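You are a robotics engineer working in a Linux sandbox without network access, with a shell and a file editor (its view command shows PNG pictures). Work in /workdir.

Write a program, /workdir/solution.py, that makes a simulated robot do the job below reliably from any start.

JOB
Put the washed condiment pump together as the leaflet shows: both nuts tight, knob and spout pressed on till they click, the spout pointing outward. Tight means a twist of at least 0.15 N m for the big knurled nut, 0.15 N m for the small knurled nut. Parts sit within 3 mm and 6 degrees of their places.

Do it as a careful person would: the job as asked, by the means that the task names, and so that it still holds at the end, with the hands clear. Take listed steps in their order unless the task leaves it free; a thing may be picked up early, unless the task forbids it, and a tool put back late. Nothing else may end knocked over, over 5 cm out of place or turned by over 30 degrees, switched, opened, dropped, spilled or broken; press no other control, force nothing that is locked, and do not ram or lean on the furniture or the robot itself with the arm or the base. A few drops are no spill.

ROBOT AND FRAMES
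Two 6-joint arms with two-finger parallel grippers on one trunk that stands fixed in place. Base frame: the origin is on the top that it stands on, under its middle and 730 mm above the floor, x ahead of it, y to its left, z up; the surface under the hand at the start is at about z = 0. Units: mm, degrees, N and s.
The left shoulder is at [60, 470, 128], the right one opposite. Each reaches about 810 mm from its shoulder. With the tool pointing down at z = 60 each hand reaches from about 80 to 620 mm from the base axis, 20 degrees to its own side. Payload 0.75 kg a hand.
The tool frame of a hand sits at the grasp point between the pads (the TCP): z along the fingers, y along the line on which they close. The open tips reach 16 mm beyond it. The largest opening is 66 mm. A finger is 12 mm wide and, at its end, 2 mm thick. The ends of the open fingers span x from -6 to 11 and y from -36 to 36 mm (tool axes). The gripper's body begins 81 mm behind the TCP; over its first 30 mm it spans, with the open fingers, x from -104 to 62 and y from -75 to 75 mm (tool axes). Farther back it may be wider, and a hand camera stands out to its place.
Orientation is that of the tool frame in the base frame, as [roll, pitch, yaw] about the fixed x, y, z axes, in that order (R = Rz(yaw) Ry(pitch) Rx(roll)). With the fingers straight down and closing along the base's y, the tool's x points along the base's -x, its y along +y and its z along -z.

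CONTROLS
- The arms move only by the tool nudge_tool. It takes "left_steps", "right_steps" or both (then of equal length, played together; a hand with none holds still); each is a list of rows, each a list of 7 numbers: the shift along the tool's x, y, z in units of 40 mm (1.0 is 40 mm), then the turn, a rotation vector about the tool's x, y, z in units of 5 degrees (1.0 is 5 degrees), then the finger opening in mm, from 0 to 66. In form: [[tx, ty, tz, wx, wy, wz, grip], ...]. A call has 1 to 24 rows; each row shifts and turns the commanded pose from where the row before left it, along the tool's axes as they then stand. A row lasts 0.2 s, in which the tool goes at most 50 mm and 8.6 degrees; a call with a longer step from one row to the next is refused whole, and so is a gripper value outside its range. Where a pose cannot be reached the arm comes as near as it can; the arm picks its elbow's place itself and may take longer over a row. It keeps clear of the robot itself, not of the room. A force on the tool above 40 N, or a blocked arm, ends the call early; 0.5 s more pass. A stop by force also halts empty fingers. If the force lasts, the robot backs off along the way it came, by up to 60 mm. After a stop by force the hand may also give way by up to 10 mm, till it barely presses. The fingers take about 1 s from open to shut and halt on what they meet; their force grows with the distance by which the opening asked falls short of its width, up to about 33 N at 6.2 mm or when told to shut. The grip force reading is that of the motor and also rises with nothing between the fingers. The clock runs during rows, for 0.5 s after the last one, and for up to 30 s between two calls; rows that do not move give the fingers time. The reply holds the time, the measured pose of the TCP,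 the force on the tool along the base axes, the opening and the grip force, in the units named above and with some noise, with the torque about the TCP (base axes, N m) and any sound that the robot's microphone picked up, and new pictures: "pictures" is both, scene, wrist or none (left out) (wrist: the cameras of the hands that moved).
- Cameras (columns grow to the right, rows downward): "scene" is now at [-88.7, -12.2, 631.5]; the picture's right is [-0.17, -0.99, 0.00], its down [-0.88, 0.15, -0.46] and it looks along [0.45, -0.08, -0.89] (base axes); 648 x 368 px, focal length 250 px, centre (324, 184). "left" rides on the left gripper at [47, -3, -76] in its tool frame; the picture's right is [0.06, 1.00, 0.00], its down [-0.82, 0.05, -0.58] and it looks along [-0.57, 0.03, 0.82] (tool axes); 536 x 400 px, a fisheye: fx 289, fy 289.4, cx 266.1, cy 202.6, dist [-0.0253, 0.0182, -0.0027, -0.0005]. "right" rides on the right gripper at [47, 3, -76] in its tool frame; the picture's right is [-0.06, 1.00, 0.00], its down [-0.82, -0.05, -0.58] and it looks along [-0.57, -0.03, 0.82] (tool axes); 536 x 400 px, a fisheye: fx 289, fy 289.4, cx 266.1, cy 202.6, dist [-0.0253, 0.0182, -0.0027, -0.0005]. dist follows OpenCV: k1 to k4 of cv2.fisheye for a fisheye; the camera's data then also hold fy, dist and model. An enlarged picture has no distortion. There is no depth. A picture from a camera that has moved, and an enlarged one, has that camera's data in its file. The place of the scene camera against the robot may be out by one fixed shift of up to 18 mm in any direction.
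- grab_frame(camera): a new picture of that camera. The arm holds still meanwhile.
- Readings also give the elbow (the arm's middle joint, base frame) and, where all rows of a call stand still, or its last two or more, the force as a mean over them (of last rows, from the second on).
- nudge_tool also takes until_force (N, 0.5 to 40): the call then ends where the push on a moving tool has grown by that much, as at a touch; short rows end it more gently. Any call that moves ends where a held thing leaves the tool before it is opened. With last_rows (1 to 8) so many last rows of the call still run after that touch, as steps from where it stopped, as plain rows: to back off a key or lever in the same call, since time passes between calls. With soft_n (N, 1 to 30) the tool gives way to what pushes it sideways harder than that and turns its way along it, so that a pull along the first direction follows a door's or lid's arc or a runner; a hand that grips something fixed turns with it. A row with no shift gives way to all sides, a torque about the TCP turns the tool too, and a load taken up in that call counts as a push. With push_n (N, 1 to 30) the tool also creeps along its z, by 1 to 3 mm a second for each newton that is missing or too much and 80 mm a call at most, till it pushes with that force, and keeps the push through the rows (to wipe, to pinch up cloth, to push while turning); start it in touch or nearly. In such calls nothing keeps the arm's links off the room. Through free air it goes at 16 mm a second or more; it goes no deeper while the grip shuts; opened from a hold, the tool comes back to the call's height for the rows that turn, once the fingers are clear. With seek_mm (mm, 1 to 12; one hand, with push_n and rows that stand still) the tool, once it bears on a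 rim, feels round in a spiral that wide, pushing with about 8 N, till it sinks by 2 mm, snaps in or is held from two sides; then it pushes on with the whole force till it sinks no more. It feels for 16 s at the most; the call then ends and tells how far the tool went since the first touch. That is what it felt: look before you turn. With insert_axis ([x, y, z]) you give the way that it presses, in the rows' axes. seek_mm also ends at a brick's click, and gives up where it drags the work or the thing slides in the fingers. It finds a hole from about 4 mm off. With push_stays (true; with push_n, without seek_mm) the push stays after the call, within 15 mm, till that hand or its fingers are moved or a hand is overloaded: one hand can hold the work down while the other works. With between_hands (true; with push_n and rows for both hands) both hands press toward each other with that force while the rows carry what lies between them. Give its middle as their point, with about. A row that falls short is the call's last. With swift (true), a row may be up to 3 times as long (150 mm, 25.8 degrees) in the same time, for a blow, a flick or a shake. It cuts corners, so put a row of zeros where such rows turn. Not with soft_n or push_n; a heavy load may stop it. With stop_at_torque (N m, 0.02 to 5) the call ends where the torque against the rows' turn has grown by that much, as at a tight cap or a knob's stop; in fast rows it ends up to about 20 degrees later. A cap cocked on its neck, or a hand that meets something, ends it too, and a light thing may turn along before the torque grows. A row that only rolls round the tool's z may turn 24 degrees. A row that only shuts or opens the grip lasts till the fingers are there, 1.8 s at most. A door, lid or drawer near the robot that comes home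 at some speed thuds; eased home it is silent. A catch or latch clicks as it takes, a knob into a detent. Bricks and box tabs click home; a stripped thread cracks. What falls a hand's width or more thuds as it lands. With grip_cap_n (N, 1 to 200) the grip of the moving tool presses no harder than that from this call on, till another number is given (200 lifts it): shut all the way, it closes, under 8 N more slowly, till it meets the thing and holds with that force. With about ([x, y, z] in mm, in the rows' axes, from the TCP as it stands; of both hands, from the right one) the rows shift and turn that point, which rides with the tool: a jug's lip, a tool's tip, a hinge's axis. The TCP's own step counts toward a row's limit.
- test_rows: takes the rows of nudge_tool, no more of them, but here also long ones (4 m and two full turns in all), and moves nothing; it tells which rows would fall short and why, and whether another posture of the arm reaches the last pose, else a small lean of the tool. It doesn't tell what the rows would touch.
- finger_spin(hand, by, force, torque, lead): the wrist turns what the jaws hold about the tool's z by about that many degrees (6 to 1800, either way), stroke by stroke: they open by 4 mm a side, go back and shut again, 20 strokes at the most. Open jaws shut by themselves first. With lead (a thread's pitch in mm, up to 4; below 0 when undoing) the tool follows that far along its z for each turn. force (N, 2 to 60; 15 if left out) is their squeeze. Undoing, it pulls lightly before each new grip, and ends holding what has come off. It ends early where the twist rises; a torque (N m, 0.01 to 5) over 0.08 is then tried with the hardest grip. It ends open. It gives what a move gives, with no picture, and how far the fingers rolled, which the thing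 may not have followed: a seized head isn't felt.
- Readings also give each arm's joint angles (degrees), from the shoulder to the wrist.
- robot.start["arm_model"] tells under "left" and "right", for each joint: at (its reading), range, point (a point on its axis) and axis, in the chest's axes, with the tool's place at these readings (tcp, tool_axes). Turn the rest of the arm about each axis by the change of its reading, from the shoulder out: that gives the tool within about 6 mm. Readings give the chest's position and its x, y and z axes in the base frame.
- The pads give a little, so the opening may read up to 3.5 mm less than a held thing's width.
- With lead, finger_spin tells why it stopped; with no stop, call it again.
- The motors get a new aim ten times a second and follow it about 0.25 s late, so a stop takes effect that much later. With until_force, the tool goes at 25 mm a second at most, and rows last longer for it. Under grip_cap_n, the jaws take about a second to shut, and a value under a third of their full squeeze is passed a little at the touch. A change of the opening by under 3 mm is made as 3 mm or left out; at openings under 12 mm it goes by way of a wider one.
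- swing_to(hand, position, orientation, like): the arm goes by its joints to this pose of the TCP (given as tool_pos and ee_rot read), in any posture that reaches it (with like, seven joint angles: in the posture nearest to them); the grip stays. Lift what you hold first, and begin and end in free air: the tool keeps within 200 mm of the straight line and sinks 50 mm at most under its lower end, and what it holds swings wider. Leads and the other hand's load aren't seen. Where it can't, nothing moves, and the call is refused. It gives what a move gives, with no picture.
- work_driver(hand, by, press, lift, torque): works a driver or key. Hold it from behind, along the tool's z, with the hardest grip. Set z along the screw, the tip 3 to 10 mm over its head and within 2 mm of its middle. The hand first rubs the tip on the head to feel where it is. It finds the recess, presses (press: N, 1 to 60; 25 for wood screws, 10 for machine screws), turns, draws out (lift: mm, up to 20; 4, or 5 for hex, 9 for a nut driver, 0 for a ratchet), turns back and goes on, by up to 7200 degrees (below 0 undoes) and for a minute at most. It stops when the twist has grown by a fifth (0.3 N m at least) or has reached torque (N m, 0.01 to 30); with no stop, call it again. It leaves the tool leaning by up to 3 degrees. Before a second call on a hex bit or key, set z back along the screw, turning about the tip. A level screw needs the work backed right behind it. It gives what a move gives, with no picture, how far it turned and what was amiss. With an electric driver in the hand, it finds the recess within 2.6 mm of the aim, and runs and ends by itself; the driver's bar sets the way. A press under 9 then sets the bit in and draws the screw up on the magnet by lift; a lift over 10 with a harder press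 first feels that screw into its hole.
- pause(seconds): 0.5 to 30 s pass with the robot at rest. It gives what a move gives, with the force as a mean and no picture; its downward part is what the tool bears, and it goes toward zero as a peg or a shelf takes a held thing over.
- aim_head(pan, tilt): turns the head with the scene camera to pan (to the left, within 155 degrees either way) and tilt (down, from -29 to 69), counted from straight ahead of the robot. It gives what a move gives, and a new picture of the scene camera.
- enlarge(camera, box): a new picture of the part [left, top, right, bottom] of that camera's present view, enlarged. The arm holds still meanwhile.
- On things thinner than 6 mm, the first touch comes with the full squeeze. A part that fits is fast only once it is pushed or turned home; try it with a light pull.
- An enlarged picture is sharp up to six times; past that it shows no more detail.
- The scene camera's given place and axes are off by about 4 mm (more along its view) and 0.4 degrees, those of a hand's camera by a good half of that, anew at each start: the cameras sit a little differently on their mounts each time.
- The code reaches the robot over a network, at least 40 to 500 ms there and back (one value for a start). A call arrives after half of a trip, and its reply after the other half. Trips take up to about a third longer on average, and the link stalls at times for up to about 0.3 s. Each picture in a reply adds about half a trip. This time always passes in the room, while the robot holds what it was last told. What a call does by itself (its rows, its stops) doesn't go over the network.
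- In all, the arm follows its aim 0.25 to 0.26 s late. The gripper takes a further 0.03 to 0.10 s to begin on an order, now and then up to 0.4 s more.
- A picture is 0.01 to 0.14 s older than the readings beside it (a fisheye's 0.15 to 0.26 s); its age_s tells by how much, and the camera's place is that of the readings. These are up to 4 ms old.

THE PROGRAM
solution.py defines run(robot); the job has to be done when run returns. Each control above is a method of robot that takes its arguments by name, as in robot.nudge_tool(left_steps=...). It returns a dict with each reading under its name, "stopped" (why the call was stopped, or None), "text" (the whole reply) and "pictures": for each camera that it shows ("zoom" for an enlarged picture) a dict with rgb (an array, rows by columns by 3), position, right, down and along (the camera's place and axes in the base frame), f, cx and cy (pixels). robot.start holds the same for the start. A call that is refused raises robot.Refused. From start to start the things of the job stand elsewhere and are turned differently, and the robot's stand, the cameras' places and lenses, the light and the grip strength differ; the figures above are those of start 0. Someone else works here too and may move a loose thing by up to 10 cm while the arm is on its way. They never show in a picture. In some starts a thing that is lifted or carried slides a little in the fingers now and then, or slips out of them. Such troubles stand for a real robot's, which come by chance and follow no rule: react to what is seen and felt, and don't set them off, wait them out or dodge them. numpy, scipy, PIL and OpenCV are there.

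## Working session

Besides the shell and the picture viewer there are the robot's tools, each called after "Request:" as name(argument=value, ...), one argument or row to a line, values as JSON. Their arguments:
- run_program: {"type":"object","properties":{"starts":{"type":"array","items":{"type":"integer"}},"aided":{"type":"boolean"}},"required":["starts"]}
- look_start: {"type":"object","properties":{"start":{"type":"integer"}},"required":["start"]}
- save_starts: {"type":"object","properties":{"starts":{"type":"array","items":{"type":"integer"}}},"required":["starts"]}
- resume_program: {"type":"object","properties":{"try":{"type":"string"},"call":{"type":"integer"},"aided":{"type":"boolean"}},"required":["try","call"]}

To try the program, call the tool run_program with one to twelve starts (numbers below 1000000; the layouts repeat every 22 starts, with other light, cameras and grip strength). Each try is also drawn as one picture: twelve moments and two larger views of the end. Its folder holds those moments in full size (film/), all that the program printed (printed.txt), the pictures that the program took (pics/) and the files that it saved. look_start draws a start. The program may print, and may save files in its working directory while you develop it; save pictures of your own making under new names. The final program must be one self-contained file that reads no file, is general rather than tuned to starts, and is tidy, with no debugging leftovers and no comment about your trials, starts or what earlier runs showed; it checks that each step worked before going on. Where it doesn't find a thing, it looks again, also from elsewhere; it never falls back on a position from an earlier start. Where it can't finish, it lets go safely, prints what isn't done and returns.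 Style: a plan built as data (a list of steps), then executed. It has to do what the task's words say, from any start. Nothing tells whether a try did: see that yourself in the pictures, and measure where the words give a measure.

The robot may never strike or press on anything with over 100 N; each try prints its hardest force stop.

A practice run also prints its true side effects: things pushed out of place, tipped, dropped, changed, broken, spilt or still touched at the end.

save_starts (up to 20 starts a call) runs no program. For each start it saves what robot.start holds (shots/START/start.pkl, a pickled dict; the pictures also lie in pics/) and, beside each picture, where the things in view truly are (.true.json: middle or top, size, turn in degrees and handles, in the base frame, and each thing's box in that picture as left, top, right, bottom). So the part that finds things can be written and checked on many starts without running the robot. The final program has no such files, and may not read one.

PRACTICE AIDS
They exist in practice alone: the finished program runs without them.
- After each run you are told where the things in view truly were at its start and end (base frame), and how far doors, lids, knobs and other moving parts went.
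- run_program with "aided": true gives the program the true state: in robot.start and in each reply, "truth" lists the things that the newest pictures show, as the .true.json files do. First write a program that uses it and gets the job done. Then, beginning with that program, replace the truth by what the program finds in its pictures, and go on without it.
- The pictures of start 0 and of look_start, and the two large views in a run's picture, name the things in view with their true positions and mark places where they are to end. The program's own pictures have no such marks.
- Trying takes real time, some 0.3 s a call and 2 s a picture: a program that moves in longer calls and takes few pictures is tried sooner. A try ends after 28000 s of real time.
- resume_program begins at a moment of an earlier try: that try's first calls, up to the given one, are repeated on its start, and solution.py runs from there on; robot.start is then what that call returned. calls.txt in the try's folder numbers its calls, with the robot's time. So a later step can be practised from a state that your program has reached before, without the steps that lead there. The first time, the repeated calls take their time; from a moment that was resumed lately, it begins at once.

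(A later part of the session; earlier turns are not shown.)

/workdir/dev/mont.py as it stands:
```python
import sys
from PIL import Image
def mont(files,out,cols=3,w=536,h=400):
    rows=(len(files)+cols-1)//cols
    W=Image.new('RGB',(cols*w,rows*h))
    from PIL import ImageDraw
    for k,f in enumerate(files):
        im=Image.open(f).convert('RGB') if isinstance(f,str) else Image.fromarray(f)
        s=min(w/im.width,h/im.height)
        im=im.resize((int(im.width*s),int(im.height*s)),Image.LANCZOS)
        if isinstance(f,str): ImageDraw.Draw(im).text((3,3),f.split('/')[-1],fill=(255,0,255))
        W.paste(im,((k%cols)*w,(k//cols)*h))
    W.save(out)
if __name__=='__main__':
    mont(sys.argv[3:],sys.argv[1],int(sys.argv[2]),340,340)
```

```bash
cd /workdir; sed -n 1,130p src/65_grasps.py; cat dev/trace.py
```

```text
# ---------------------------------------------------------------------------
# Choosing grasps and routes.
# ---------------------------------------------------------------------------

Grip = namedtuple("Grip", "width heights spins tilts lean place fee", defaults=[np.eye(4), 0.0])
Grip.__doc__ = """How a part is held: across this width, at one of these heights on its axis (the first
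is best), turned by one of the spins round that axis and tilted about the jaws' line, best by lean.
A spare grip has an axis of its own, at a place in the part, and serves only to move it on the table."""
ROUND, WIDE, ANY = tuple(range(0, 360, 15)), tuple(range(-60, 61, 10)), tuple(range(-180, 180, 10))
GRIPS = {
    "inlet ball": Grip(19, (10.5, 12), ROUND, WIDE, 10),
    "outlet ball": Grip(14, (9, 10), ROUND, WIDE, 10),
    "spring": Grip(28, (48, 42, 53), ROUND, ANY, 15),
    "plunger": Grip(11.8, (72, 82, 62, 50, 38, 30), ROUND, ANY, 15),
    "cover plate": Grip(58, (4, 8), (0, 180), WIDE, 0),
    "big nut": Grip(47, (11, 14, 7), ROUND, ANY, 15),
    "small nut": Grip(33, (9.5, 11.5, 7, 4.5, 2.5), ROUND, ANY, 15),
    "spout": Grip(29, (20, 14, 26, 9), ROUND + (82, 98, 262, 278), ANY, 15),
    "first collar": Grip(24, (10, 12, 7.5), ROUND, ANY, 15),
    "second collar": Grip(24, (10, 12, 7.5), ROUND, ANY, 15),
    "knob": Grip(37.6, (19, 22, 15), ROUND, ANY, 15),
}
SPARE_GRIPS = {"spout": [Grip(36, (0,), (0, 180), ANY, 0, frame(18 * Z, turn(X * 90)), 1.0),
                         Grip(10.8, (30, 38), ROUND, ANY, 90, frame(26.6 * Z, turn(Y * 82.7)), 3.0)]}
UNSYMMETRIC = ("cover plate", "spout")
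REVERSIBLE = ("spring", "first collar", "second collar")
TWO_FACED = (*REVERSIBLE, "small nut", "cover plate")
BITE = 6.0
PINCH = PAD + (TIP - BITE) * Z
BACK_OFF = 55.0
RELAY, SEAT_FEE = 5.5, 0.5
DIPPED = about(PINCH, turn(Y * -10))
ESCAPES = [20 * Z] + [8 * Z + 18 * heading(yaw) for yaw in every(45)]
Choice = namedtuple("Choice", "cost arm thing grasp width opening goal", defaults=[None] * 6)
NO_CHOICE = Choice(np.inf)


def cheapest(choices):
    return min([NO_CHOICE, *choices], key=lambda choice: choice.cost)


def sifted(ways, assess, beads, count):
    """The cheapest of many ways. They are ranked without beads, which is quick, and then assessed
    with them in that order: so many, and more as long as none will do."""
    costs, best = [assess(way).cost for way in ways], NO_CHOICE
    for rank, k in enumerate(np.argsort(costs)):
        if costs[k] >= best.cost or (rank >= count and best is not NO_CHOICE):
            break
        best = cheapest([best, assess(ways[k], beads)])
    return best


def jaw_opening(width, gap):
    return int(min(width + 2 * gap, WIDEST))


@functools.lru_cache(maxsize=None)
def grasps(name):
    """The tool's poses in the part's frame, by height, tilt and spin; their costs; the heights' widths."""
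    main, cloud = GRIPS[name], KINDS[name].thing.beads()
    rows = [(grip, *pair) for grip in [main, *SPARE_GRIPS.get(name, ())] for pair in enumerate(grip.heights)]
    costs = np.full((len(rows), len(main.tilts), len(main.spins)), np.inf)
    poses = np.tile(np.eye(4), (*costs.shape, 1, 1))
    for i, (grip, rank, height) in enumerate(rows):
        for (j, tilt), (k, spin) in itertools.product(enumerate(grip.tilts), enumerate(grip.spins)):
            T = poses[i, j, k] = grip.place @ frame(height * Z, pointing(spin, tilt)) @ frame(-PINCH)
            jutting = cloud[np.abs(apply(inverse(T), cloud)[:, 1]) > grip.width / 2 + 1]
            room = min(hand_room(T, jaw_opening(grip.width, gap), jutting) for gap in (0, 4, 8))
            costs[i, j, k] = grip.fee + 0.7 * rank + (min(abs(tilt - grip.lean), 70) / 25) ** 2 + cramp(room + 1)
    return poses, costs, [grip.width for grip, _, _ in rows]


def cramp(room):
    """The cost of having so few mm to spare."""
    return np.where(room < 0, np.inf, np.clip(1 - room / 6, 0, 1) ** 2 * 3)


def strain(q):
    """The cost of postures: a stretched elbow, a straight wrist and a rolled forearm serve badly."""
    cost = (np.maximum(75 - q[..., 2], 0) / 15) ** 2 + (np.maximum(40 - q[..., 4], 0) / 12) ** 2 \
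        + (q[..., 3] / 70) ** 2 + (np.maximum(np.abs(q[..., 5]) - 130, 0) / 30) ** 2
    return np.nan_to_num(cost, nan=np.inf, posinf=np.inf)


def backed(T, mm):
    return T @ frame(-mm * Z)


def rate(arm, thing, bench, gap, rise=25.0, beads=None, lenience=0.0):
    """What each grasp of a thing costs where it is. Without beads, only the floor is heeded."""
    poses, costs, widths = grasps(thing.name)
    poses, openings = thing.T @ poses, [jaw_opening(width, gap) for width in widths]
    lifted = frame(rise * Z) @ poses
    q, back, far_back = (arm.postures(backed(poses, mm)) for mm in (0, 30, BACK_OFF))
    costs = costs + np.maximum(strain(q), 0.5 * strain(arm.postures(lifted)))
    costs[np.isnan(back[..., 0])] = np.inf
    costs += cramp((np.min([arm.own_room(T) for T in (poses, lifted, backed(poses, 40))], axis=0) + 6) / 6 + lenience)
    for i, viable in enumerate(np.isfinite(costs)):
        costs[i, viable] += cramp(2 * floor_room(poses[i, viable], openings[i], bench) + lenience)
    if beads is not None:
        tree = cKDTree(beads)
        near = beads[norm(beads - thing.middle, axis=1) < 330]
        stages = poses, lifted, backed(poses, BACK_OFF), backed(poses, BACK_OFF / 2)
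        back = np.where(np.isnan(far_back), back, far_back)
        for index in zip(*np.nonzero(np.isfinite(costs))):
            room = min(forearm_room(arm, posture[index], tree) for posture in (q, back))
            for T in stages:
                if room + lenience >= 0:
                    room = min(room, hand_room(T[index], openings[index[0]], near))
            costs[index] += cramp(room + lenience)
    return costs


def best_pair(name, here, there):
    """The cheapest grasp that serves in two places: its cost, its index, and its spin's index there."""
    spins = np.broadcast_to(np.arange(here.shape[2]), here.shape)
    if name not in UNSYMMETRIC:
        there, spins = there.min(2, keepdims=True), np.broadcast_to(there.argmin(2)[..., None], here.shape)
    total = here + there - np.nan_to_num(grasps(name)[1], posinf=0)
    index = np.unravel_index(np.argmin(total), total.shape)
    return total[index], index, spins[index]


def turned_over(thing):
    return thing.at(thing.T @ about(thing.centre, turn(X * 180)))


class Planner:
import inspect
def trace(cls,name,after):
    f=getattr(cls,name)
    def g(self,*a,**k):
        try: r=f(self,*a,**k)
        except Setback as e:
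            if not hasattr(e,'logged'): e.logged=1; log('SETBACK in',name,e)
            raise
        after(self,r,*a,**k); return r
    setattr(cls,name,g)
def caller(n=2): return sys._getframe(n).f_code.co_name
_refit=refit
def refit(thing,view,pivot,doubt,hiders,anew=False):
    r=_refit(thing,view,pivot,doubt,hiders,anew); who=caller()
    if who=='moved':
        if sys._getframe(1).f_locals['slide'] or sys._getframe(1).f_locals['swing']: return r
        who='see_load'
    if who=='<genexpr>': return r
    log(' ',who,thing.name,'%.2f'%r[1],difference(r[0].T,thing.T),snap(view,[[r[0]],[h for h in hiders if h.name=='fingers']],who+'_'+thing.name,hiders,r[1]<.6))
    return r
_sight=sight
def sight(things,view,pivot,doubt,hiders=(),rolls=(0,)):
    F=_sight(things,view,pivot,doubt,hiders,rolls); who=caller()
    if who=='within': PUMPS.append(F)
    if who=='calibrate':
        log('  cal %.2f'%F.share,F.count,difference(inverse(F.move)@view.T,view.T),snap(view,[[t.moved(F.move) for t in things],hiders],'cal',hiders) if F.share<.55 else '')
    return F
PUMPS=[]
_see_pump=Eyes.see_pump
def see_pump(self,arm,mm=1.0):
    PUMPS.clear(); T=self.bench.things['body'].T@frame(100*Z)
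    try: view=_see_pump(self,arm,mm)
    except Setback: log('  pump LOST',['%.2f'%F.share for F in PUMPS]); raise
    best=max(F.share for F in PUMPS); hid=self.hiders(arm)
    log('  pump %.2f'%PUMPS[0].share,'(%.2f)'%best if len(PUMPS)>1 else '',PUMPS[0].count,difference(self.bench.things['body'].T@frame(100*Z),T),snap(view,[self.bench.pump,hid],'pump',hid,best<.55 or caller()=='is_down_the_bore'))
    return view
Eyes.see_pump=see_pump
_see_fitted=Eyes.see_fitted
def see_fitted(self,arm,view,name,doubt):
    old=self.bench.things[name]; r=_see_fitted(self,arm,view,name,doubt); new=self.bench.things[name]
    if caller()!='see_plate':
        hid=self.hiders(arm)+self.bench.others(name); a=view.agreement([new],hid)
        log('  see_fitted',name,'%.2f'%a,r,difference(new.T,old.T),snap(view,[[new],[arm.fingers]],'fitted_'+name,hid,a<.6))
    return r
Eyes.see_fitted=see_fitted
_see_load=Eyes.see_load
def see_load(self,arm,*a,**k):
    old=arm.load; _see_load(self,arm,*a,**k); d=difference(arm.load.T,old.T)
    if norm(d[:3])>2 or norm(d[3:])>4: log('  LOAD MOVED',old.name,d)
Eyes.see_load=see_load
_find=Search.find
def find(self,kinds,sure):
    t=time.process_time(); r=_find(self,kinds,sure); self.explain; out=[]
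    for x in r: out.append('%s%s %s tilt %.0f a%.2f'%(x.name,'',x.middle.round(0),angle_between(x.axis,Z),self.view.agreement([x],self.hiders+self.bench.others(x.name,*BOARDS))))
    log('FIND',[k.thing.name for k in kinds] if len(kinds)<4 else len(kinds),sure,'%.0fs'%(time.process_time()-t),'->','; '.join(out),snap(self.view,[r,self.bench.others(*[x.name for x in r])],'find',self.hiders,len(r)<len(kinds)<4) if len(kinds)!=8 else ''); return r
Search.find=find
trace(Arm,'inch',lambda self,r,T,point=PAD,*a,**k: log('    inch miss',apply(self.tool,point)-apply(T,point),difference(self.tool,T)[3:],'F',self.reading('ft_force')))
trace(Arm,'glide',lambda self,r,T,*a,**k: log('    glide miss',difference(self.tool,T),'F',self.reading('ft_force')))
trace(Arm,'set_grip',lambda self,r,o,**k: log('    grip',o,self.width,self.reading('gripper_force')))
trace(Arm,'roll',lambda self,r,d,*a,**k: log('    roll %.0f'%d,r,'j6 %.1f'%self.q[5],self.reading('moment'),self.reading('ft_force')))
trace(Arm,'bear_down',lambda self,r,q,n: log('    bear',n,difference(self.tool,self.pose_at(q)),self.reading('ft_force')))
trace(Hands,'move',lambda self,r,arm,T,*a: log('go',arm.side,arm.q.round(0),'miss',difference(arm.tool,T),'lag',arm.lag))
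trace(Hands,'look_in',lambda self,r,arm,entry,*k: log('OFFSET',self.offset(arm,entry),'lean %.1f'%angle_between(arm.load.axis,Z)))
trace(Hands,'withdraw',lambda self,r,arm: log('WITHDRAWN',arm.side,arm.held and arm.held.name))
trace(Hands,'set_aside',lambda self,r,arm: log('SET ASIDE'))
trace(Job,'misfit',lambda self,r,name,h: log('MISFIT',name,r,'body',self.bench.things['body'].T[:2,3],'%.1f'%bearing(self.bench.things['body'].T[:3,0])))
def _plan(self,r,name,*a): c,d=r; log('NO PLAN',name,self.lenience) if c is NO_CHOICE else log('PLAN',name,'direct' if d else 'relay',c.arm.side,'cost %.1f'%c.cost,'open',c.opening,'tilt',-np.degrees(np.arctan2(c.grasp[2,0],-c.grasp[2,2])).round(),c.arm.postures(c.thing.T@c.grasp).round(0),c.arm.postures(c.goal@c.grasp).round(0),c.thing.middle.round(0),c.goal[:3,3].round(0))
trace(Planner,'plan',_plan)
trace(Arm,'swing',lambda self,r,T,**k: log('SWING',self.side,difference(self.read_pose,T),self.chain.pose(self.q+self.lag)[:3,3]-T[:3,3]))
trace(Arm,'may_follow',lambda self,r,p: r or log('FALLS SHORT',p[-1].round(0),'%.0f'%self.own_room(self.chain.pose(p[-1]))))
_print=print
def print(*a,**k):
    if 'file' not in k:
        log('PRINT',*a); e=sys.exc_info()[1]
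        if e is not None and not isinstance(e,(Setback,Impasse)):
            import traceback; log('CRASH',traceback.format_exc())
    _print(*a,**k)
_carry=Job.carry_out
def carry_out(self,step):
    k=PLAN.index(step); save(k,self); import resource; log('STEP',k,step.words,'robot %.0f s'%self.link.now['time_s'],'cpu %.0f'%time.process_time(),'MB',resource.getrusage(0).ru_maxrss//1024)
    try: _carry(self,step)
    except (Setback,Impasse): raise
    except Exception:
        import traceback; log('CRASH',traceback.format_exc()); raise
Job.carry_out=carry_out
trace(Job,'recover',lambda self,r,keep: save('r%d'%NCALL[0],self))

def save(tag,J):
    pk=lambda t: None if t is None else (t.name,t.T,t.doubt); H=J.hands; B=J.bench
    d=dict(arms=[{k:(pk(v) if k=='held' else v) for k,v in a.__dict__.items() if k!='link'} for a in H.arms],things=[pk(t) for t in B.others()],doubted=B.doubted,head=H.eyes.head,
           fitted=B.fitted,clutter=B.clutter,cal=[H.arms.index(a) for a in H.calibrated],n=NCALL[0],now={k:v for k,v in H.link.now.items() if k not in('pictures','truth')},snaps=(J.link.snaps,J.snaps_before))
    for a in d['arms']:
        a['chain']=a['chain'].__dict__; a['lens']=dict(a['lens'].__dict__,image=None,emphasis=None)
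    pickle.dump(d,open('state_%s.pkl'%tag,'wb'))
def restore(robot,path):
    d=pickle.load(open('/workdir/runs/'+path,'rb')); NCALL[0]=d['n']
    def mk(t):
        if t is None: return None
        x=KINDS[t[0]].thing.at(frame(t[1][:3,3],Rotation.from_matrix(t[1][:3,:3]).as_matrix())); x.doubt=t[2]; return x
    link=Link(robot); link.now={**d['now'],**robot.start}; B=Bench(); B.things={t[0]:mk(t) for t in d['things']}; B.fitted=d['fitted']; B.clutter=d['clutter']; B.doubted=d['doubted']
    H=Hands.__new__(Hands); H.link=link; H.bench=B; H.arms=[]
    for a in d['arms']:
        A=Arm.__new__(Arm); A.__dict__=dict(a,link=link); A.chain=Chain.__new__(Chain); A.chain.__dict__=a['chain']; A.lens=View.__new__(View); A.lens.__dict__=a['lens']
        A.held=mk(a['held']); H.arms.append(A)
    H.main=H.arms[0]; H.eyes=Eyes(link,B); H.eyes.head=d['head']; H.planner=Planner(H.arms,B); H.calibrated=[H.arms[i] for i in d['cal']]
    J=Job.__new__(Job); J.link=link; J.bench=B; J.hands=H; J.arm=H.main; J.eyes=H.eyes; J.planner=H.planner; link.snaps,J.snaps_before=d['snaps']
    return J
def resume(robot,folder,tag,first,last=99):
    J=restore(robot,'%s/state_%s.pkl'%(folder,tag))
    for step in PLAN[first:last+1]:
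        try: J.carry_out(step)
        except Impasse as e: log('IMPASSE',e); J.give_up(); return
```

```bash
cd /workdir; ls runs/074_start2225 | head -30; f=$(ls runs/074_start2225/*.txt); echo $f; grep -n "STEP" runs/074_start2225/log.txt | head; awk '/STEP 2 /,/STEP 3 /' runs/074_start2225/log.txt | cut -c1-190 | head -90
```

```text
calls.txt
d001_find.jpg
d002_find.jpg
d003_find.jpg
d004_find.jpg
d005.pkl
d005_cal.jpg
d006_close_look_inlet_ball.jpg
d007_close_look_inlet_ball.jpg
d008_see_load_inlet_ball.jpg
d009_pump.jpg
d010.pkl
d010_see_load_inlet_ball.jpg
d011_pump.jpg
d012.pkl
d012_see_load_inlet_ball.jpg
d013.pkl
d013_pump.jpg
d014_shows_in_barrel_inlet_ball.jpg
d015.pkl
d015_close_look_spring.jpg
d016_find.jpg
d017_close_look_spring.jpg
d018.pkl
d018_close_look_spring.jpg
d019.pkl
d019_see_load_spring.jpg
d020_pump.jpg
d021_see_load_spring.jpg
d022_pump.jpg
runs/074_start2225/calls.txt runs/074_start2225/log.txt runs/074_start2225/printed.txt
1:[0 0s] STEP 0 find the parts robot 0 s cpu 1 MB 97
9:[14 197s] STEP 1 put the inlet ball into the barrel robot 6 s cpu 44 MB 347
55:[49 307s] STEP 2 put the spring into the barrel robot 110 s cpu 52 MB 347
266:[177 892s] STEP 3 put the plunger into the barrel robot 415 s cpu 167 MB 347
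[49 307s] STEP 2 put the spring into the barrel robot 110 s cpu 52 MB 347
[49 310s] PLAN spring direct right cost 3.4 open 44 tilt -0.0 [86. 22. 91. -1. 66. 42.] [  38.   -2.  111.   -1.   70. -127.] [ 97. -28.  29.] [ 329. -267.   68.]
[50 313s] TEXT test_rows every row is in reach
[51 313s] TEXT test_rows every row is in reach
[52 314s] TEXT test_rows every row is in reach
[53 318s] go right [86. 19. 85. -1. 75. 42.] miss [-0.67 -1.82 -3.42 -0.42  0.06  0.25] lag [-0.07 -0.76 -0.64 -0.02 -0.02  0.03]
[54 320s] TEXT grab_frame taken
[54 320s]   cal 0.65 398 [-0.04 -0.82  0.4  -0.06  0.11  0.04] 
[55 325s]   close_look spring 0.60 [  0.65   0.81  -0.08  -0.57  -0.24 155.53] d015_close_look_spring.jpg
[55 328s] FIND ['spring'] 0.3 1s -> spring [ 97. -26.  29.] tilt 0 a0.40 d016_find.jpg
[56 331s]   close_look spring 0.61 [  0.47  -0.7   -0.21  -0.33  -0.41 117.37] d017_close_look_spring.jpg
[57 332s] TEXT test_rows every row is in reach
[58 333s]     glide miss [ 0.71  0.81 -0.47  0.01  0.01  0.11] F [-0.2  0.  -0.6]
[59 335s] TEXT grab_frame taken
[59 335s]   cal 0.64 298 [ 0.33 -0.55  0.68 -0.07  0.16  0.02] 
[60 338s]   close_look spring 0.51 [ 0.31  0.68  0.23  0.17 -0.06 -6.88] d018_close_look_spring.jpg
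[61 339s] TEXT test_rows every row is in reach
[62 340s]     glide miss [ 0.49  1.02 -0.81 -0.08  0.16  0.1 ] F [ 0.2  2.5 -0.2]
[63 340s] TEXT test_rows every row is in reach
[64 342s]     inch miss [ 0.42 -0.7  -0.02] [-0.74  0.2  -0.36] F [-0.4 -3.  -1.8]
[65 342s] TEXT test_rows every row is in reach
[66 343s]     inch miss [-0.36 -0.    0.18] [-0.56  0.43 -0.4 ] F [ 0.2 -1.7 -1.5]
[67 345s]     grip 0 26.6 33.2
[68 345s] TEXT test_rows every row is in reach
[69 348s]     glide miss [ 0.11 -1.03 -1.14 -0.03 -0.1   0.06] F [-0.4 -3.3 -1.4]
[70 350s]   see_load spring 0.52 [-0.46  0.2   0.43 -0.16 -0.14 -1.47] d019_see_load_spring.jpg
[71 358s] TEXT test_rows every row is in reach
[72 358s] TEXT test_rows every row is in reach
[73 359s] TEXT test_rows every row is in reach
[74 360s] TEXT test_rows every row is in reach
[75 360s] TEXT test_rows every row is in reach
[77 368s] go right [ 33.  -4. 102.  -0.  81.  93.] miss [ 0.52 -1.31  0.73  0.06  0.04 -0.08] lag [ 0.12 -0.88 -0.56 -0.09 -0.11  0.23]
[78 370s] TEXT grab_frame taken
[78 370s]   cal 0.68 565 [-0.18 -0.11  0.47  0.11 -0.16 -0.01] 
[79 372s]   pump 0.73  503 [ 0.15 -0.28  0.   -0.23 -0.21  0.37] d020_pump.jpg
[79 372s]   see_load spring 0.62 [ 0.04 -0.33  0.09 -0.39 -0.06 -3.36] d021_see_load_spring.jpg
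[79 372s] OFFSET [ 10.47 -17.06  20.62] lean 0.2
[80 375s]     glide miss [-0.49 -0.21  0.53  0.09 -0.16 -0.02] F [-2.  -0.4 -2.2]
[81 377s]   pump 0.71  544 [ 0.32  0.24  0.1  -0.06  0.08 -0.06] d022_pump.jpg
[81 377s]   see_load spring 0.62 [ 0.03 -0.04 -0.15 -0.03 -0.11 -7.56] d023_see_load_spring.jpg
[81 377s]   LOAD MOVED spring [ 0.03 -0.04 -0.15 -0.03 -0.11 -7.56]
[81 377s] OFFSET [-0.59 -0.41  9.24] lean 0.6
[82 379s]     glide miss [ 0.39  1.12  0.85  0.22 -0.23 -0.01] F [3.6 2.4 0.9]
[83 381s]     inch miss [0.05 0.15 0.55] [-0.09  0.01 -0.06] F [-0.1  0.1 -1.8]
[85 386s]   pump 0.69  542 [-0.19 -0.02 -0.1  -0.08  0.09 -0.03] d024_pump.jpg
[85 387s]   see_load spring 0.62 [-0.23  0.21  0.2   0.31  0.34 -6.75] d025_see_load_spring.jpg
[85 387s]   LOAD MOVED spring [-0.23  0.21  0.2   0.31  0.34 -6.75]
[85 387s] OFFSET [0.97 1.05 0.28] lean 0.6
[85 387s]   see_touching spring 0.59 [-1.02  0.81 -0.   -0.27 -0.08 -1.05] d026_see_touching_spring.jpg
[86 390s]     glide miss [ 1.06 -0.84  1.76  0.21 -0.51  0.01] F [ 0.7 -0.1 -0.5]
[87 392s]   pump 0.70  552 [ 0.4   0.11  0.15  0.09 -0.13  0.03] d027_pump.jpg
[87 393s]   see_load spring 0.58 [ 1.89 -2.42  0.47 -2.63 -1.91 -4.36] d028_see_load_spring.jpg
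[87 393s]   LOAD MOVED spring [ 1.89 -2.42  0.47 -2.63 -1.91 -4.36]
[87 393s] OFFSET [ 3.11 -3.12 11.16] lean 3.6
[88 396s]     glide miss [ 0.66  1.59 -1.33 -0.21  0.21  0.14] F [ 2.6  1.8 -1.5]
[89 398s]     inch miss [-0.22  0.13  0.74] [-0.31  0.04  0.19] F [ 0.4  0.4 -0.3]
[91 405s]   pump 0.69  540 [-0.17 -0.1  -0.11 -0.   -0.01  0.12] d029_pump.jpg
[91 405s]   see_load spring 0.62 [ 1.21 -2.39  0.89 -2.76 -1.18 -2.15] d030_see_load_spring.jpg
[91 405s]   LOAD MOVED spring [ 1.21 -2.39  0.89 -2.76 -1.18 -2.15]
[91 405s] OFFSET [ 1.82 -2.61  0.47] lean 3.1
[91 405s]   see_touching spring 0.62 [-0.01 -0.06  0.01 -0.08  0.08  1.02] d031_see_touching_spring.jpg
[92 408s]     glide miss [-0.24 -0.01  1.21  0.14 -0.37 -0.08] F [ 0.4 -0.1  0.7]
[93 410s]   pump 0.72  545 [ 0.08 -0.18 -0.13 -0.07  0.06 -0.1 ] d032_pump.jpg
[93 411s]   see_load spring 0.58 [ 0.51 -1.81  0.6  -1.51 -0.87 -5.3 ] d033_see_load_spring.jpg
[93 411s]   LOAD MOVED spring [ 0.51 -1.81  0.6  -1.51 -0.87 -5.3 ]
[93 411s] OFFSET [ 1.63 -3.14 10.89] lean 7.0
[94 415s]     glide miss [ 0.28  0.04 -0.85 -0.08  0.18  0.05] F [ 0.4  0.9 -1.3]
[96 423s]   pump 0.68  545 [ 0.26  0.14 -0.07 -0.03 -0.09 -0.05] d034_pump.jpg
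[96 424s]   see_load spring 0.61 [-0.13 -0.7   0.02 -0.55  0.24 -4.04] d035_see_load_spring.jpg
[96 424s]   LOAD MOVED spring [-0.13 -0.7   0.02 -0.55  0.24 -4.04]
[96 424s] OFFSET [ 0.49 -1.23  0.45] lean 0.9
[96 424s]   see_touching spring 0.61 [ 0.25  0.    0.    0.14 -0.16 -0.82] d036_see_touching_spring.jpg
[97 426s]     glide miss [-0.99  0.16  1.46  0.17 -0.12 -0.05] F [1.  0.6 0.3]
[98 429s]   pump 0.65  553 [ 0.02  0.02 -0.09 -0.02  0.17  0.24] d037_pump.jpg
[98 431s]   see_load spring 0.59 [ 0.06  0.05 -0.01 -0.01 -0.12  0.15] d038_see_load_spring.jpg
[98 431s] OFFSET [-0.94  0.43 10.49] lean 0.6
[99 435s]     glide miss [-0.74  0.03 -1.38 -0.23  0.27  0.  ] F [ 1.1  1.  -0.4]
[100 436s]     inch miss [0.82 0.38 0.39] [ 0.06 -0.41  0.02] F [2.6 1.6 1.1]
[101 438s]     inch miss [-0.52 -0.62 -1.09] [-0.24  0.07  0.08] F [-0.1  0.4 -1.9]
[103 443s]   pump 0.65  542 [ 0.15  0.23 -0.01  0.03  0.02  0.06] d039_pump.jpg
[103 443s]   see_load spring 0.61 [ 0.4   0.07  0.08  0.24 -0.46  0.83] d040_see_load_spring.jpg
[103 443s] OFFSET [0.01 0.45 0.2 ] lean 1.1
[103 443s]   see_touching spring 0.60 [ 0.07  0.03 -0.    0.03 -0.06  1.67] d041_see_touching_spring.jpg
[104 447s]     glide miss [ 1.17 -0.19  0.45 -0.06 -0.04 -0.06] F [4.  1.5 1.2]
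[105 448s]   pump 0.66  560 [-0.2  -0.24  0.03  0.01 -0.02 -0.07] d042_pump.jpg
[105 449s]   see_load spring 0.58 [-0.8   2.47  0.08  2.58  0.81  1.2 ] d043_see_load_spring.jpg
[105 449s]   LOAD MOVED spring [-0.8   2.47  0.08  2.58  0.81  1.2 ]
[105 449s] OFFSET [0.66 2.44 9.51] lean 2.5
[106 453s]     glide miss [ 0.07 -1.   -0.4  -0.12  0.17  0.12] F [ 0.   0.3 -2.1]
[107 455s]     inch miss [1.1  1.19 1.79] [ 0.55 -0.36 -0.03] F [1.3 1.5 0.4]
```

```bash
cd /workdir; awk '/STEP 2 /,/STEP 3 /' runs/074_start2232/log.txt | grep -E "PLAN|OFFSET|PRINT|LOAD MOVED|STEP|SET ASIDE|see_load|pump " | cut -c1-170 | head -120
```

```text
[56 287s] STEP 2 put the spring into the barrel robot 112 s cpu 46 MB 350
[56 298s] PLAN spring direct right cost 2.8 open 44 tilt -0.0 [76. 35. 70.  0. 76. 30.] [ 44.  12.  93.   0.  76. -91.] [176.  22.  29.] [ 352. -186.   68.]
[67 323s]   see_load spring 0.64 [ -0.43  -0.14  -0.44   0.24   0.66 -73.95] d017_see_load_spring.jpg
[67 323s]   LOAD MOVED spring [ -0.43  -0.14  -0.44   0.24   0.66 -73.95]
[70 338s]   pump 0.84  390 [-0.59  0.38 -0.03 -0.08  0.06  0.13] d018_pump.jpg
[70 338s]   see_load spring 0.70 [ 0.12  0.05 -0.12  0.09 -0.16 -0.08] d019_see_load_spring.jpg
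[70 338s] OFFSET [-15.55  12.79  24.3 ] lean 0.5
[72 343s]   pump 0.79  412 [ 0.5  -0.32 -0.07 -0.04 -0.03  0.11] d020_pump.jpg
[72 343s]   see_load spring 0.64 [-0.36  0.49 -2.88  0.7   0.78 -3.01] d021_see_load_spring.jpg
[72 343s]   LOAD MOVED spring [-0.36  0.49 -2.88  0.7   0.78 -3.01]
[72 343s] OFFSET [-0.7   0.31  5.6 ] lean 1.0
[75 349s]   pump 0.79  402 [-0.18  0.01  0.09 -0.01  0.03 -0.02] d022_pump.jpg
[75 349s]   see_load spring 0.65 [-2.09  3.08  0.92  2.92  2.16  2.01] d023_see_load_spring.jpg
[75 349s]   LOAD MOVED spring [-2.09  3.08  0.92  2.92  2.16  2.01]
[75 349s] OFFSET [-1.63  2.22 -3.19] lean 3.6
[77 353s]   pump 0.84  419 [ 0.11 -0.1  -0.12  0.03  0.03  0.08] d024_pump.jpg
[77 354s]   see_load spring 0.62 [-0.19  0.35  0.32  0.36  0.26  0.22] d025_see_load_spring.jpg
[77 354s] OFFSET [-0.45 -0.07 10.21] lean 0.6
[80 361s]   pump 0.84  417 [ 0.2   0.05  0.1   0.03 -0.03 -0.06] d026_pump.jpg
[80 361s]   see_load spring 0.65 [-2.    2.09  1.57  2.03  2.05 -1.43] d027_see_load_spring.jpg
[80 361s]   LOAD MOVED spring [-2.    2.09  1.57  2.03  2.05 -1.43]
[80 361s] OFFSET [-1.27  1.48 -0.88] lean 2.9
[82 364s]   pump 0.75  430 [-0.34  0.32 -0.03  0.01  0.    0.03] d029_pump.jpg
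[82 364s]   see_load spring 0.66 [-0.68 -0.26  0.02 -0.31  0.9  -0.14] d030_see_load_spring.jpg
[82 364s] OFFSET [-1.63  2.07  9.73] lean 5.5
[85 376s]   pump 0.79  431 [ 0.3  -0.4  -0.01  0.06 -0.   -0.18] d031_pump.jpg
[85 376s]   see_load spring 0.63 [-1.91  0.99  1.12  1.11  2.03  1.66] d032_see_load_spring.jpg
[85 376s]   LOAD MOVED spring [-1.91  0.99  1.12  1.11  2.03  1.66]
[85 376s] OFFSET [-2.5   2.86  0.5 ] lean 2.4
[87 380s]   pump 0.76  443 [ 0.21 -0.23  0.21  0.14  0.06  0.02] d034_pump.jpg
[87 380s]   see_load spring 0.60 [-1.32  1.62  0.22  1.52  1.53 -1.42] d035_see_load_spring.jpg
[87 380s]   LOAD MOVED spring [-1.32  1.62  0.22  1.52  1.53 -1.42]
[87 380s] OFFSET [-2.29  1.37  8.8 ] lean 2.3
[91 390s]   pump 0.75  473 [-0.08  0.22 -0.15 -0.15 -0.18 -0.12] d036_pump.jpg
[91 392s]   see_load spring 0.58 [-1.2   0.6   1.02  0.63  1.15  0.3 ] d037_see_load_spring.jpg
[91 392s] OFFSET [ 1.14 -0.03  1.77] lean 1.5
[93 398s]   pump 0.63  493 [-0.25 -0.28  0.07  0.09  0.15  0.05] d039_pump.jpg
[93 400s]   see_load spring 0.56 [-0.29  0.47  0.24  0.63  0.29  0.21] d040_see_load_spring.jpg
[93 400s] OFFSET [0.22 0.13 8.3 ] lean 0.7
[96 409s]   pump 0.66  491 [ 0.1   0.32 -0.23 -0.19 -0.05  0.07] d041_pump.jpg
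[96 409s]   see_load spring 0.57 [-1.1   1.23 -0.59  1.39  1.26  1.46] d042_see_load_spring.jpg
[96 409s] OFFSET [-0.32  1.66 -0.69] lean 2.1
[98 414s]   pump 0.70  503 [ 0.    0.02 -0.01  0.02  0.05  0.07] d044_pump.jpg
[98 414s]   see_load spring 0.61 [-1.21  1.76  0.31  1.87  1.41 -0.01] d045_see_load_spring.jpg
[98 414s]   LOAD MOVED spring [-1.21  1.76  0.31  1.87  1.41 -0.01]
[98 414s] OFFSET [-2.62  4.47  9.61] lean 7.2
[101 425s]   pump 0.75  356 [ 0.1   0.05  0.15  0.17 -0.13 -0.22] d046_pump.jpg
[101 427s]   see_load spring 0.55 [-0.47  0.48 -0.27  0.75  0.58 -0.11] d047_see_load_spring.jpg
[101 427s] OFFSET [ 0.11  0.78 -0.68] lean 0.9
[103 433s]   pump 0.74  345 [-0.01 -0.08  0.04  0.    0.02  0.01] d049_pump.jpg
[103 434s]   see_load spring 0.54 [ 0.67 -0.42 -0.07 -0.76 -0.48  6.16] d050_see_load_spring.jpg
[103 434s]   LOAD MOVED spring [ 0.67 -0.42 -0.07 -0.76 -0.48  6.16]
[103 434s] OFFSET [ 0.55 -0.97  9.11] lean 0.8
[107 444s]   pump 0.77  336 [-0.3  -0.14  0.06  0.03  0.1  -0.  ] d051_pump.jpg
[107 446s]   see_load spring 0.52 [-1.34  1.79  0.66  1.55  1.42  7.5 ] d052_see_load_spring.jpg
[107 446s]   LOAD MOVED spring [-1.34  1.79  0.66  1.55  1.42  7.5 ]
[107 446s] OFFSET [-0.68  2.14  0.44] lean 2.2
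[109 452s]   pump 0.75  330 [ 0.3   0.19  0.01 -0.01 -0.09 -0.02] d054_pump.jpg
[109 452s]   see_load spring 0.54 [-0.55  0.53  0.32  0.49  0.49  2.92] d055_see_load_spring.jpg
[109 452s] OFFSET [-0.55  0.99  9.76] lean 1.0
[112 461s]   pump 0.72  321 [ 0.11 -0.03 -0.17 -0.07 -0.03  0.  ] d056_pump.jpg
[112 462s]   see_load spring 0.54 [ 0.06  0.18  0.26  0.2  -0.24  0.66] d057_see_load_spring.jpg
[112 462s] OFFSET [0.11 1.38 0.43] lean 1.2
[114 468s]   pump 0.77  345 [ 0.04 -0.28  0.28  0.1   0.15  0.04] d059_pump.jpg
[114 469s]   see_load spring 0.55 [ 0.05 -0.54  0.6  -0.66 -0.19 -0.06] d060_see_load_spring.jpg
[114 469s] OFFSET [-2.99  1.06 10.2 ] lean 4.4
[117 479s]   pump 0.76  324 [-0.19  0.25 -0.02  0.04 -0.08 -0.05] d061_pump.jpg
[117 480s]   see_load spring 0.56 [-0.12  0.21 -0.45  0.35 -0.04 -2.68] d062_see_load_spring.jpg
[117 480s] OFFSET [-0.1   1.35  0.13] lean 1.1
[117 481s] PRINT put the spring into the barrel: the spring does not go in
[122 497s]   pump 0.61  322 [-0.03  0.11 -0.16 -0.08  0.12  0.25] d064_pump.jpg
[122 498s]   see_load spring 0.51 [-0.24 -0.02  0.45 -0.08  0.29  0.36] d065_see_load_spring.jpg
[122 498s] OFFSET [-4.6  17.63 20.32] lean 0.5
[124 504s]   pump 0.79  281 [ 0.21 -0.1   0.03 -0.13 -0.09  0.63] d066_pump.jpg
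[124 505s]   see_load spring 0.52 [ 0.29  1.68  0.89  1.64 -0.39  0.41] d067_see_load_spring.jpg
[124 505s] OFFSET [-0.45  1.17  9.39] lean 1.5
[127 513s]   pump 0.77  291 [ 0.1   0.02 -0.11 -0.01  0.   -0.01] d068_pump.jpg
[127 514s]   see_load spring 0.52 [ 0.37 -3.35 -0.13 -3.5  -0.78 -3.51] d069_see_load_spring.jpg
[127 514s]   LOAD MOVED spring [ 0.37 -3.35 -0.13 -3.5  -0.78 -3.51]
[127 514s] OFFSET [-0.17 -0.9   0.2 ] lean 3.5
[129 520s]   pump 0.75  304 [ 0.02  0.44 -0.03 -0.   -0.04  0.04] d071_pump.jpg
[129 520s]   see_load spring 0.54 [-0.28  1.22  0.19  1.47  0.17 -2.32] d072_see_load_spring.jpg
[129 520s] OFFSET [0.13 2.28 8.95] lean 1.6
[133 530s]   pump 0.73  316 [ 0.15 -0.28  0.22  0.09  0.03  0.03] d073_pump.jpg
[133 531s]   see_load spring 0.52 [-0.42 -0.14 -0.48 -0.07  0.79  2.96] d074_see_load_spring.jpg
[133 531s] OFFSET [-1.87  3.31 -1.12] lean 0.4
[135 536s]   pump 0.64  394 [-0.17  0.11 -0.04  0.01  0.05  0.  ] d076_pump.jpg
[135 537s]   see_load spring 0.50 [ 0.29 -1.3  -0.14 -1.49 -0.5  -3.93] d077_see_load_spring.jpg
[135 547s]   LOAD MOVED spring [ 0.29 -1.3  -0.14 -1.49 -0.5  -3.93]
[135 547s] OFFSET [0.58 2.34 7.73] lean 3.5
[138 566s]   pump 0.70  293 [ 0.33 -0.2  -0.07 -0.01 -0.02 -0.02] d078_pump.jpg
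[138 568s]   see_load spring 0.48 [-0.98  4.26  0.6   4.74  1.06 -1.35] d079_see_load_spring.jpg
[138 582s]   LOAD MOVED spring [-0.98  4.26  0.6   4.74  1.06 -1.35]
[138 582s] OFFSET [-1.44  4.61  1.28] lean 5.3
[140 595s]   pump 0.78  257 [-0.13  0.05  0.07 -0.05 -0.03 -0.05] d081_pump.jpg
[140 596s]   see_load spring 0.45 [ 0.51  1.95  0.28  2.13 -0.42  2.36] d082_see_load_spring.jpg
[140 614s]   LOAD MOVED spring [ 0.51  1.95  0.28  2.13 -0.42  2.36]
[140 614s] OFFSET [1.17 0.58 9.82] lean 2.2
[144 635s]   pump 0.78  257 [-0.07 -0.04 -0.11 -0.02  0.03  0.01] d083_pump.jpg
[144 636s]   see_load spring 0.43 [ 0.81  0.96 -0.22  1.14 -0.89 -0.29] d084_see_load_spring.jpg
[144 644s] OFFSET [ 0.7   2.15 -0.46] lean 2.1
[146 656s]   pump 0.85  295 [-0.57 -0.17 -0.05  0.12 -0.03 -0.93] d086_pump.jpg
[146 657s]   see_load spring 0.42 [-0.36  1.23  0.59  1.43  0.26 -1.84] d087_see_load_spring.jpg
[146 665s] OFFSET [-0.08  1.03 10.69] lean 0.2
[151 687s]   pump 0.84  298 [-0.02 -0.04  0.06 -0.04 -0.04 -0.04] d088_pump.jpg
[151 688s]   see_load spring 0.40 [-1.26  2.96 -0.23  3.16  1.54  2.9 ] d089_see_load_spring.jpg
[151 700s] OFFSET [ 0.24  0.19 -0.09] lean 0.7
[153 712s]   pump 0.81  343 [-0.03 -0.03 -0.06  0.01  0.04  0.07] d091_pump.jpg
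[153 712s]   see_load spring 0.39 [-0.34  0.78  0.12  0.95  0.43 -0.93] d092_see_load_spring.jpg
[153 729s] OFFSET [-1.45  2.22  7.5 ] lean 4.7
[156 746s]   pump 0.86  290 [ 0.07 -0.11  0.01 -0.01 -0.06 -0.13] d093_pump.jpg
[156 746s]   see_load spring 0.39 [-0.69  0.96  0.5   1.29  0.53 -3.18] d094_see_load_spring.jpg
[156 756s] OFFSET [ 1.62 -1.85  0.2 ] lean 0.6
[158 770s]   pump 0.87  314 [-0.4   0.08  0.07  0.03  0.13  0.1 ] d096_pump.jpg
[158 770s]   see_load spring 0.38 [-1.64  2.93  0.7   3.45  1.92  1.1 ] d097_see_load_spring.jpg
[158 778s] OFFSET [ 0.84 -1.16  8.45] lean 0.2
[161 795s]   pump 0.84  317 [ 0.24 -0.04  0.01 -0.04 -0.11 -0.1 ] d098_pump.jpg
[161 795s]   see_load spring 0.40 [ 0.24  4.16  0.05  4.33 -0.04  3.94] d099_see_load_spring.jpg
[161 806s] OFFSET [-0.36  1.85 -0.69] lean 0.5
[163 819s]   pump 0.85  341 [-0.12 -0.07 -0.06 -0.01  0.05  0.08] d101_pump.jpg
```

```bash
cd /workdir; cat dev/pics.sh; dev/pics.sh 074 2225 3 21 25 30 35 40 45; cp pics/a.png pics/b.png; dev/pics.sh 074 2232 3 19 21 23 27 47 99
```

```text
#!/bin/bash
# pics.sh 046 1 cols k...
cd /workdir/runs/$1_start$2; c=$3; shift; shift; shift; f=""; for k in "$@"; do f="$f $(ls d$(printf %03d $k)_*.jpg)"; done; python /workdir/dev/mont.py /workdir/pics/a.png $c $f
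```

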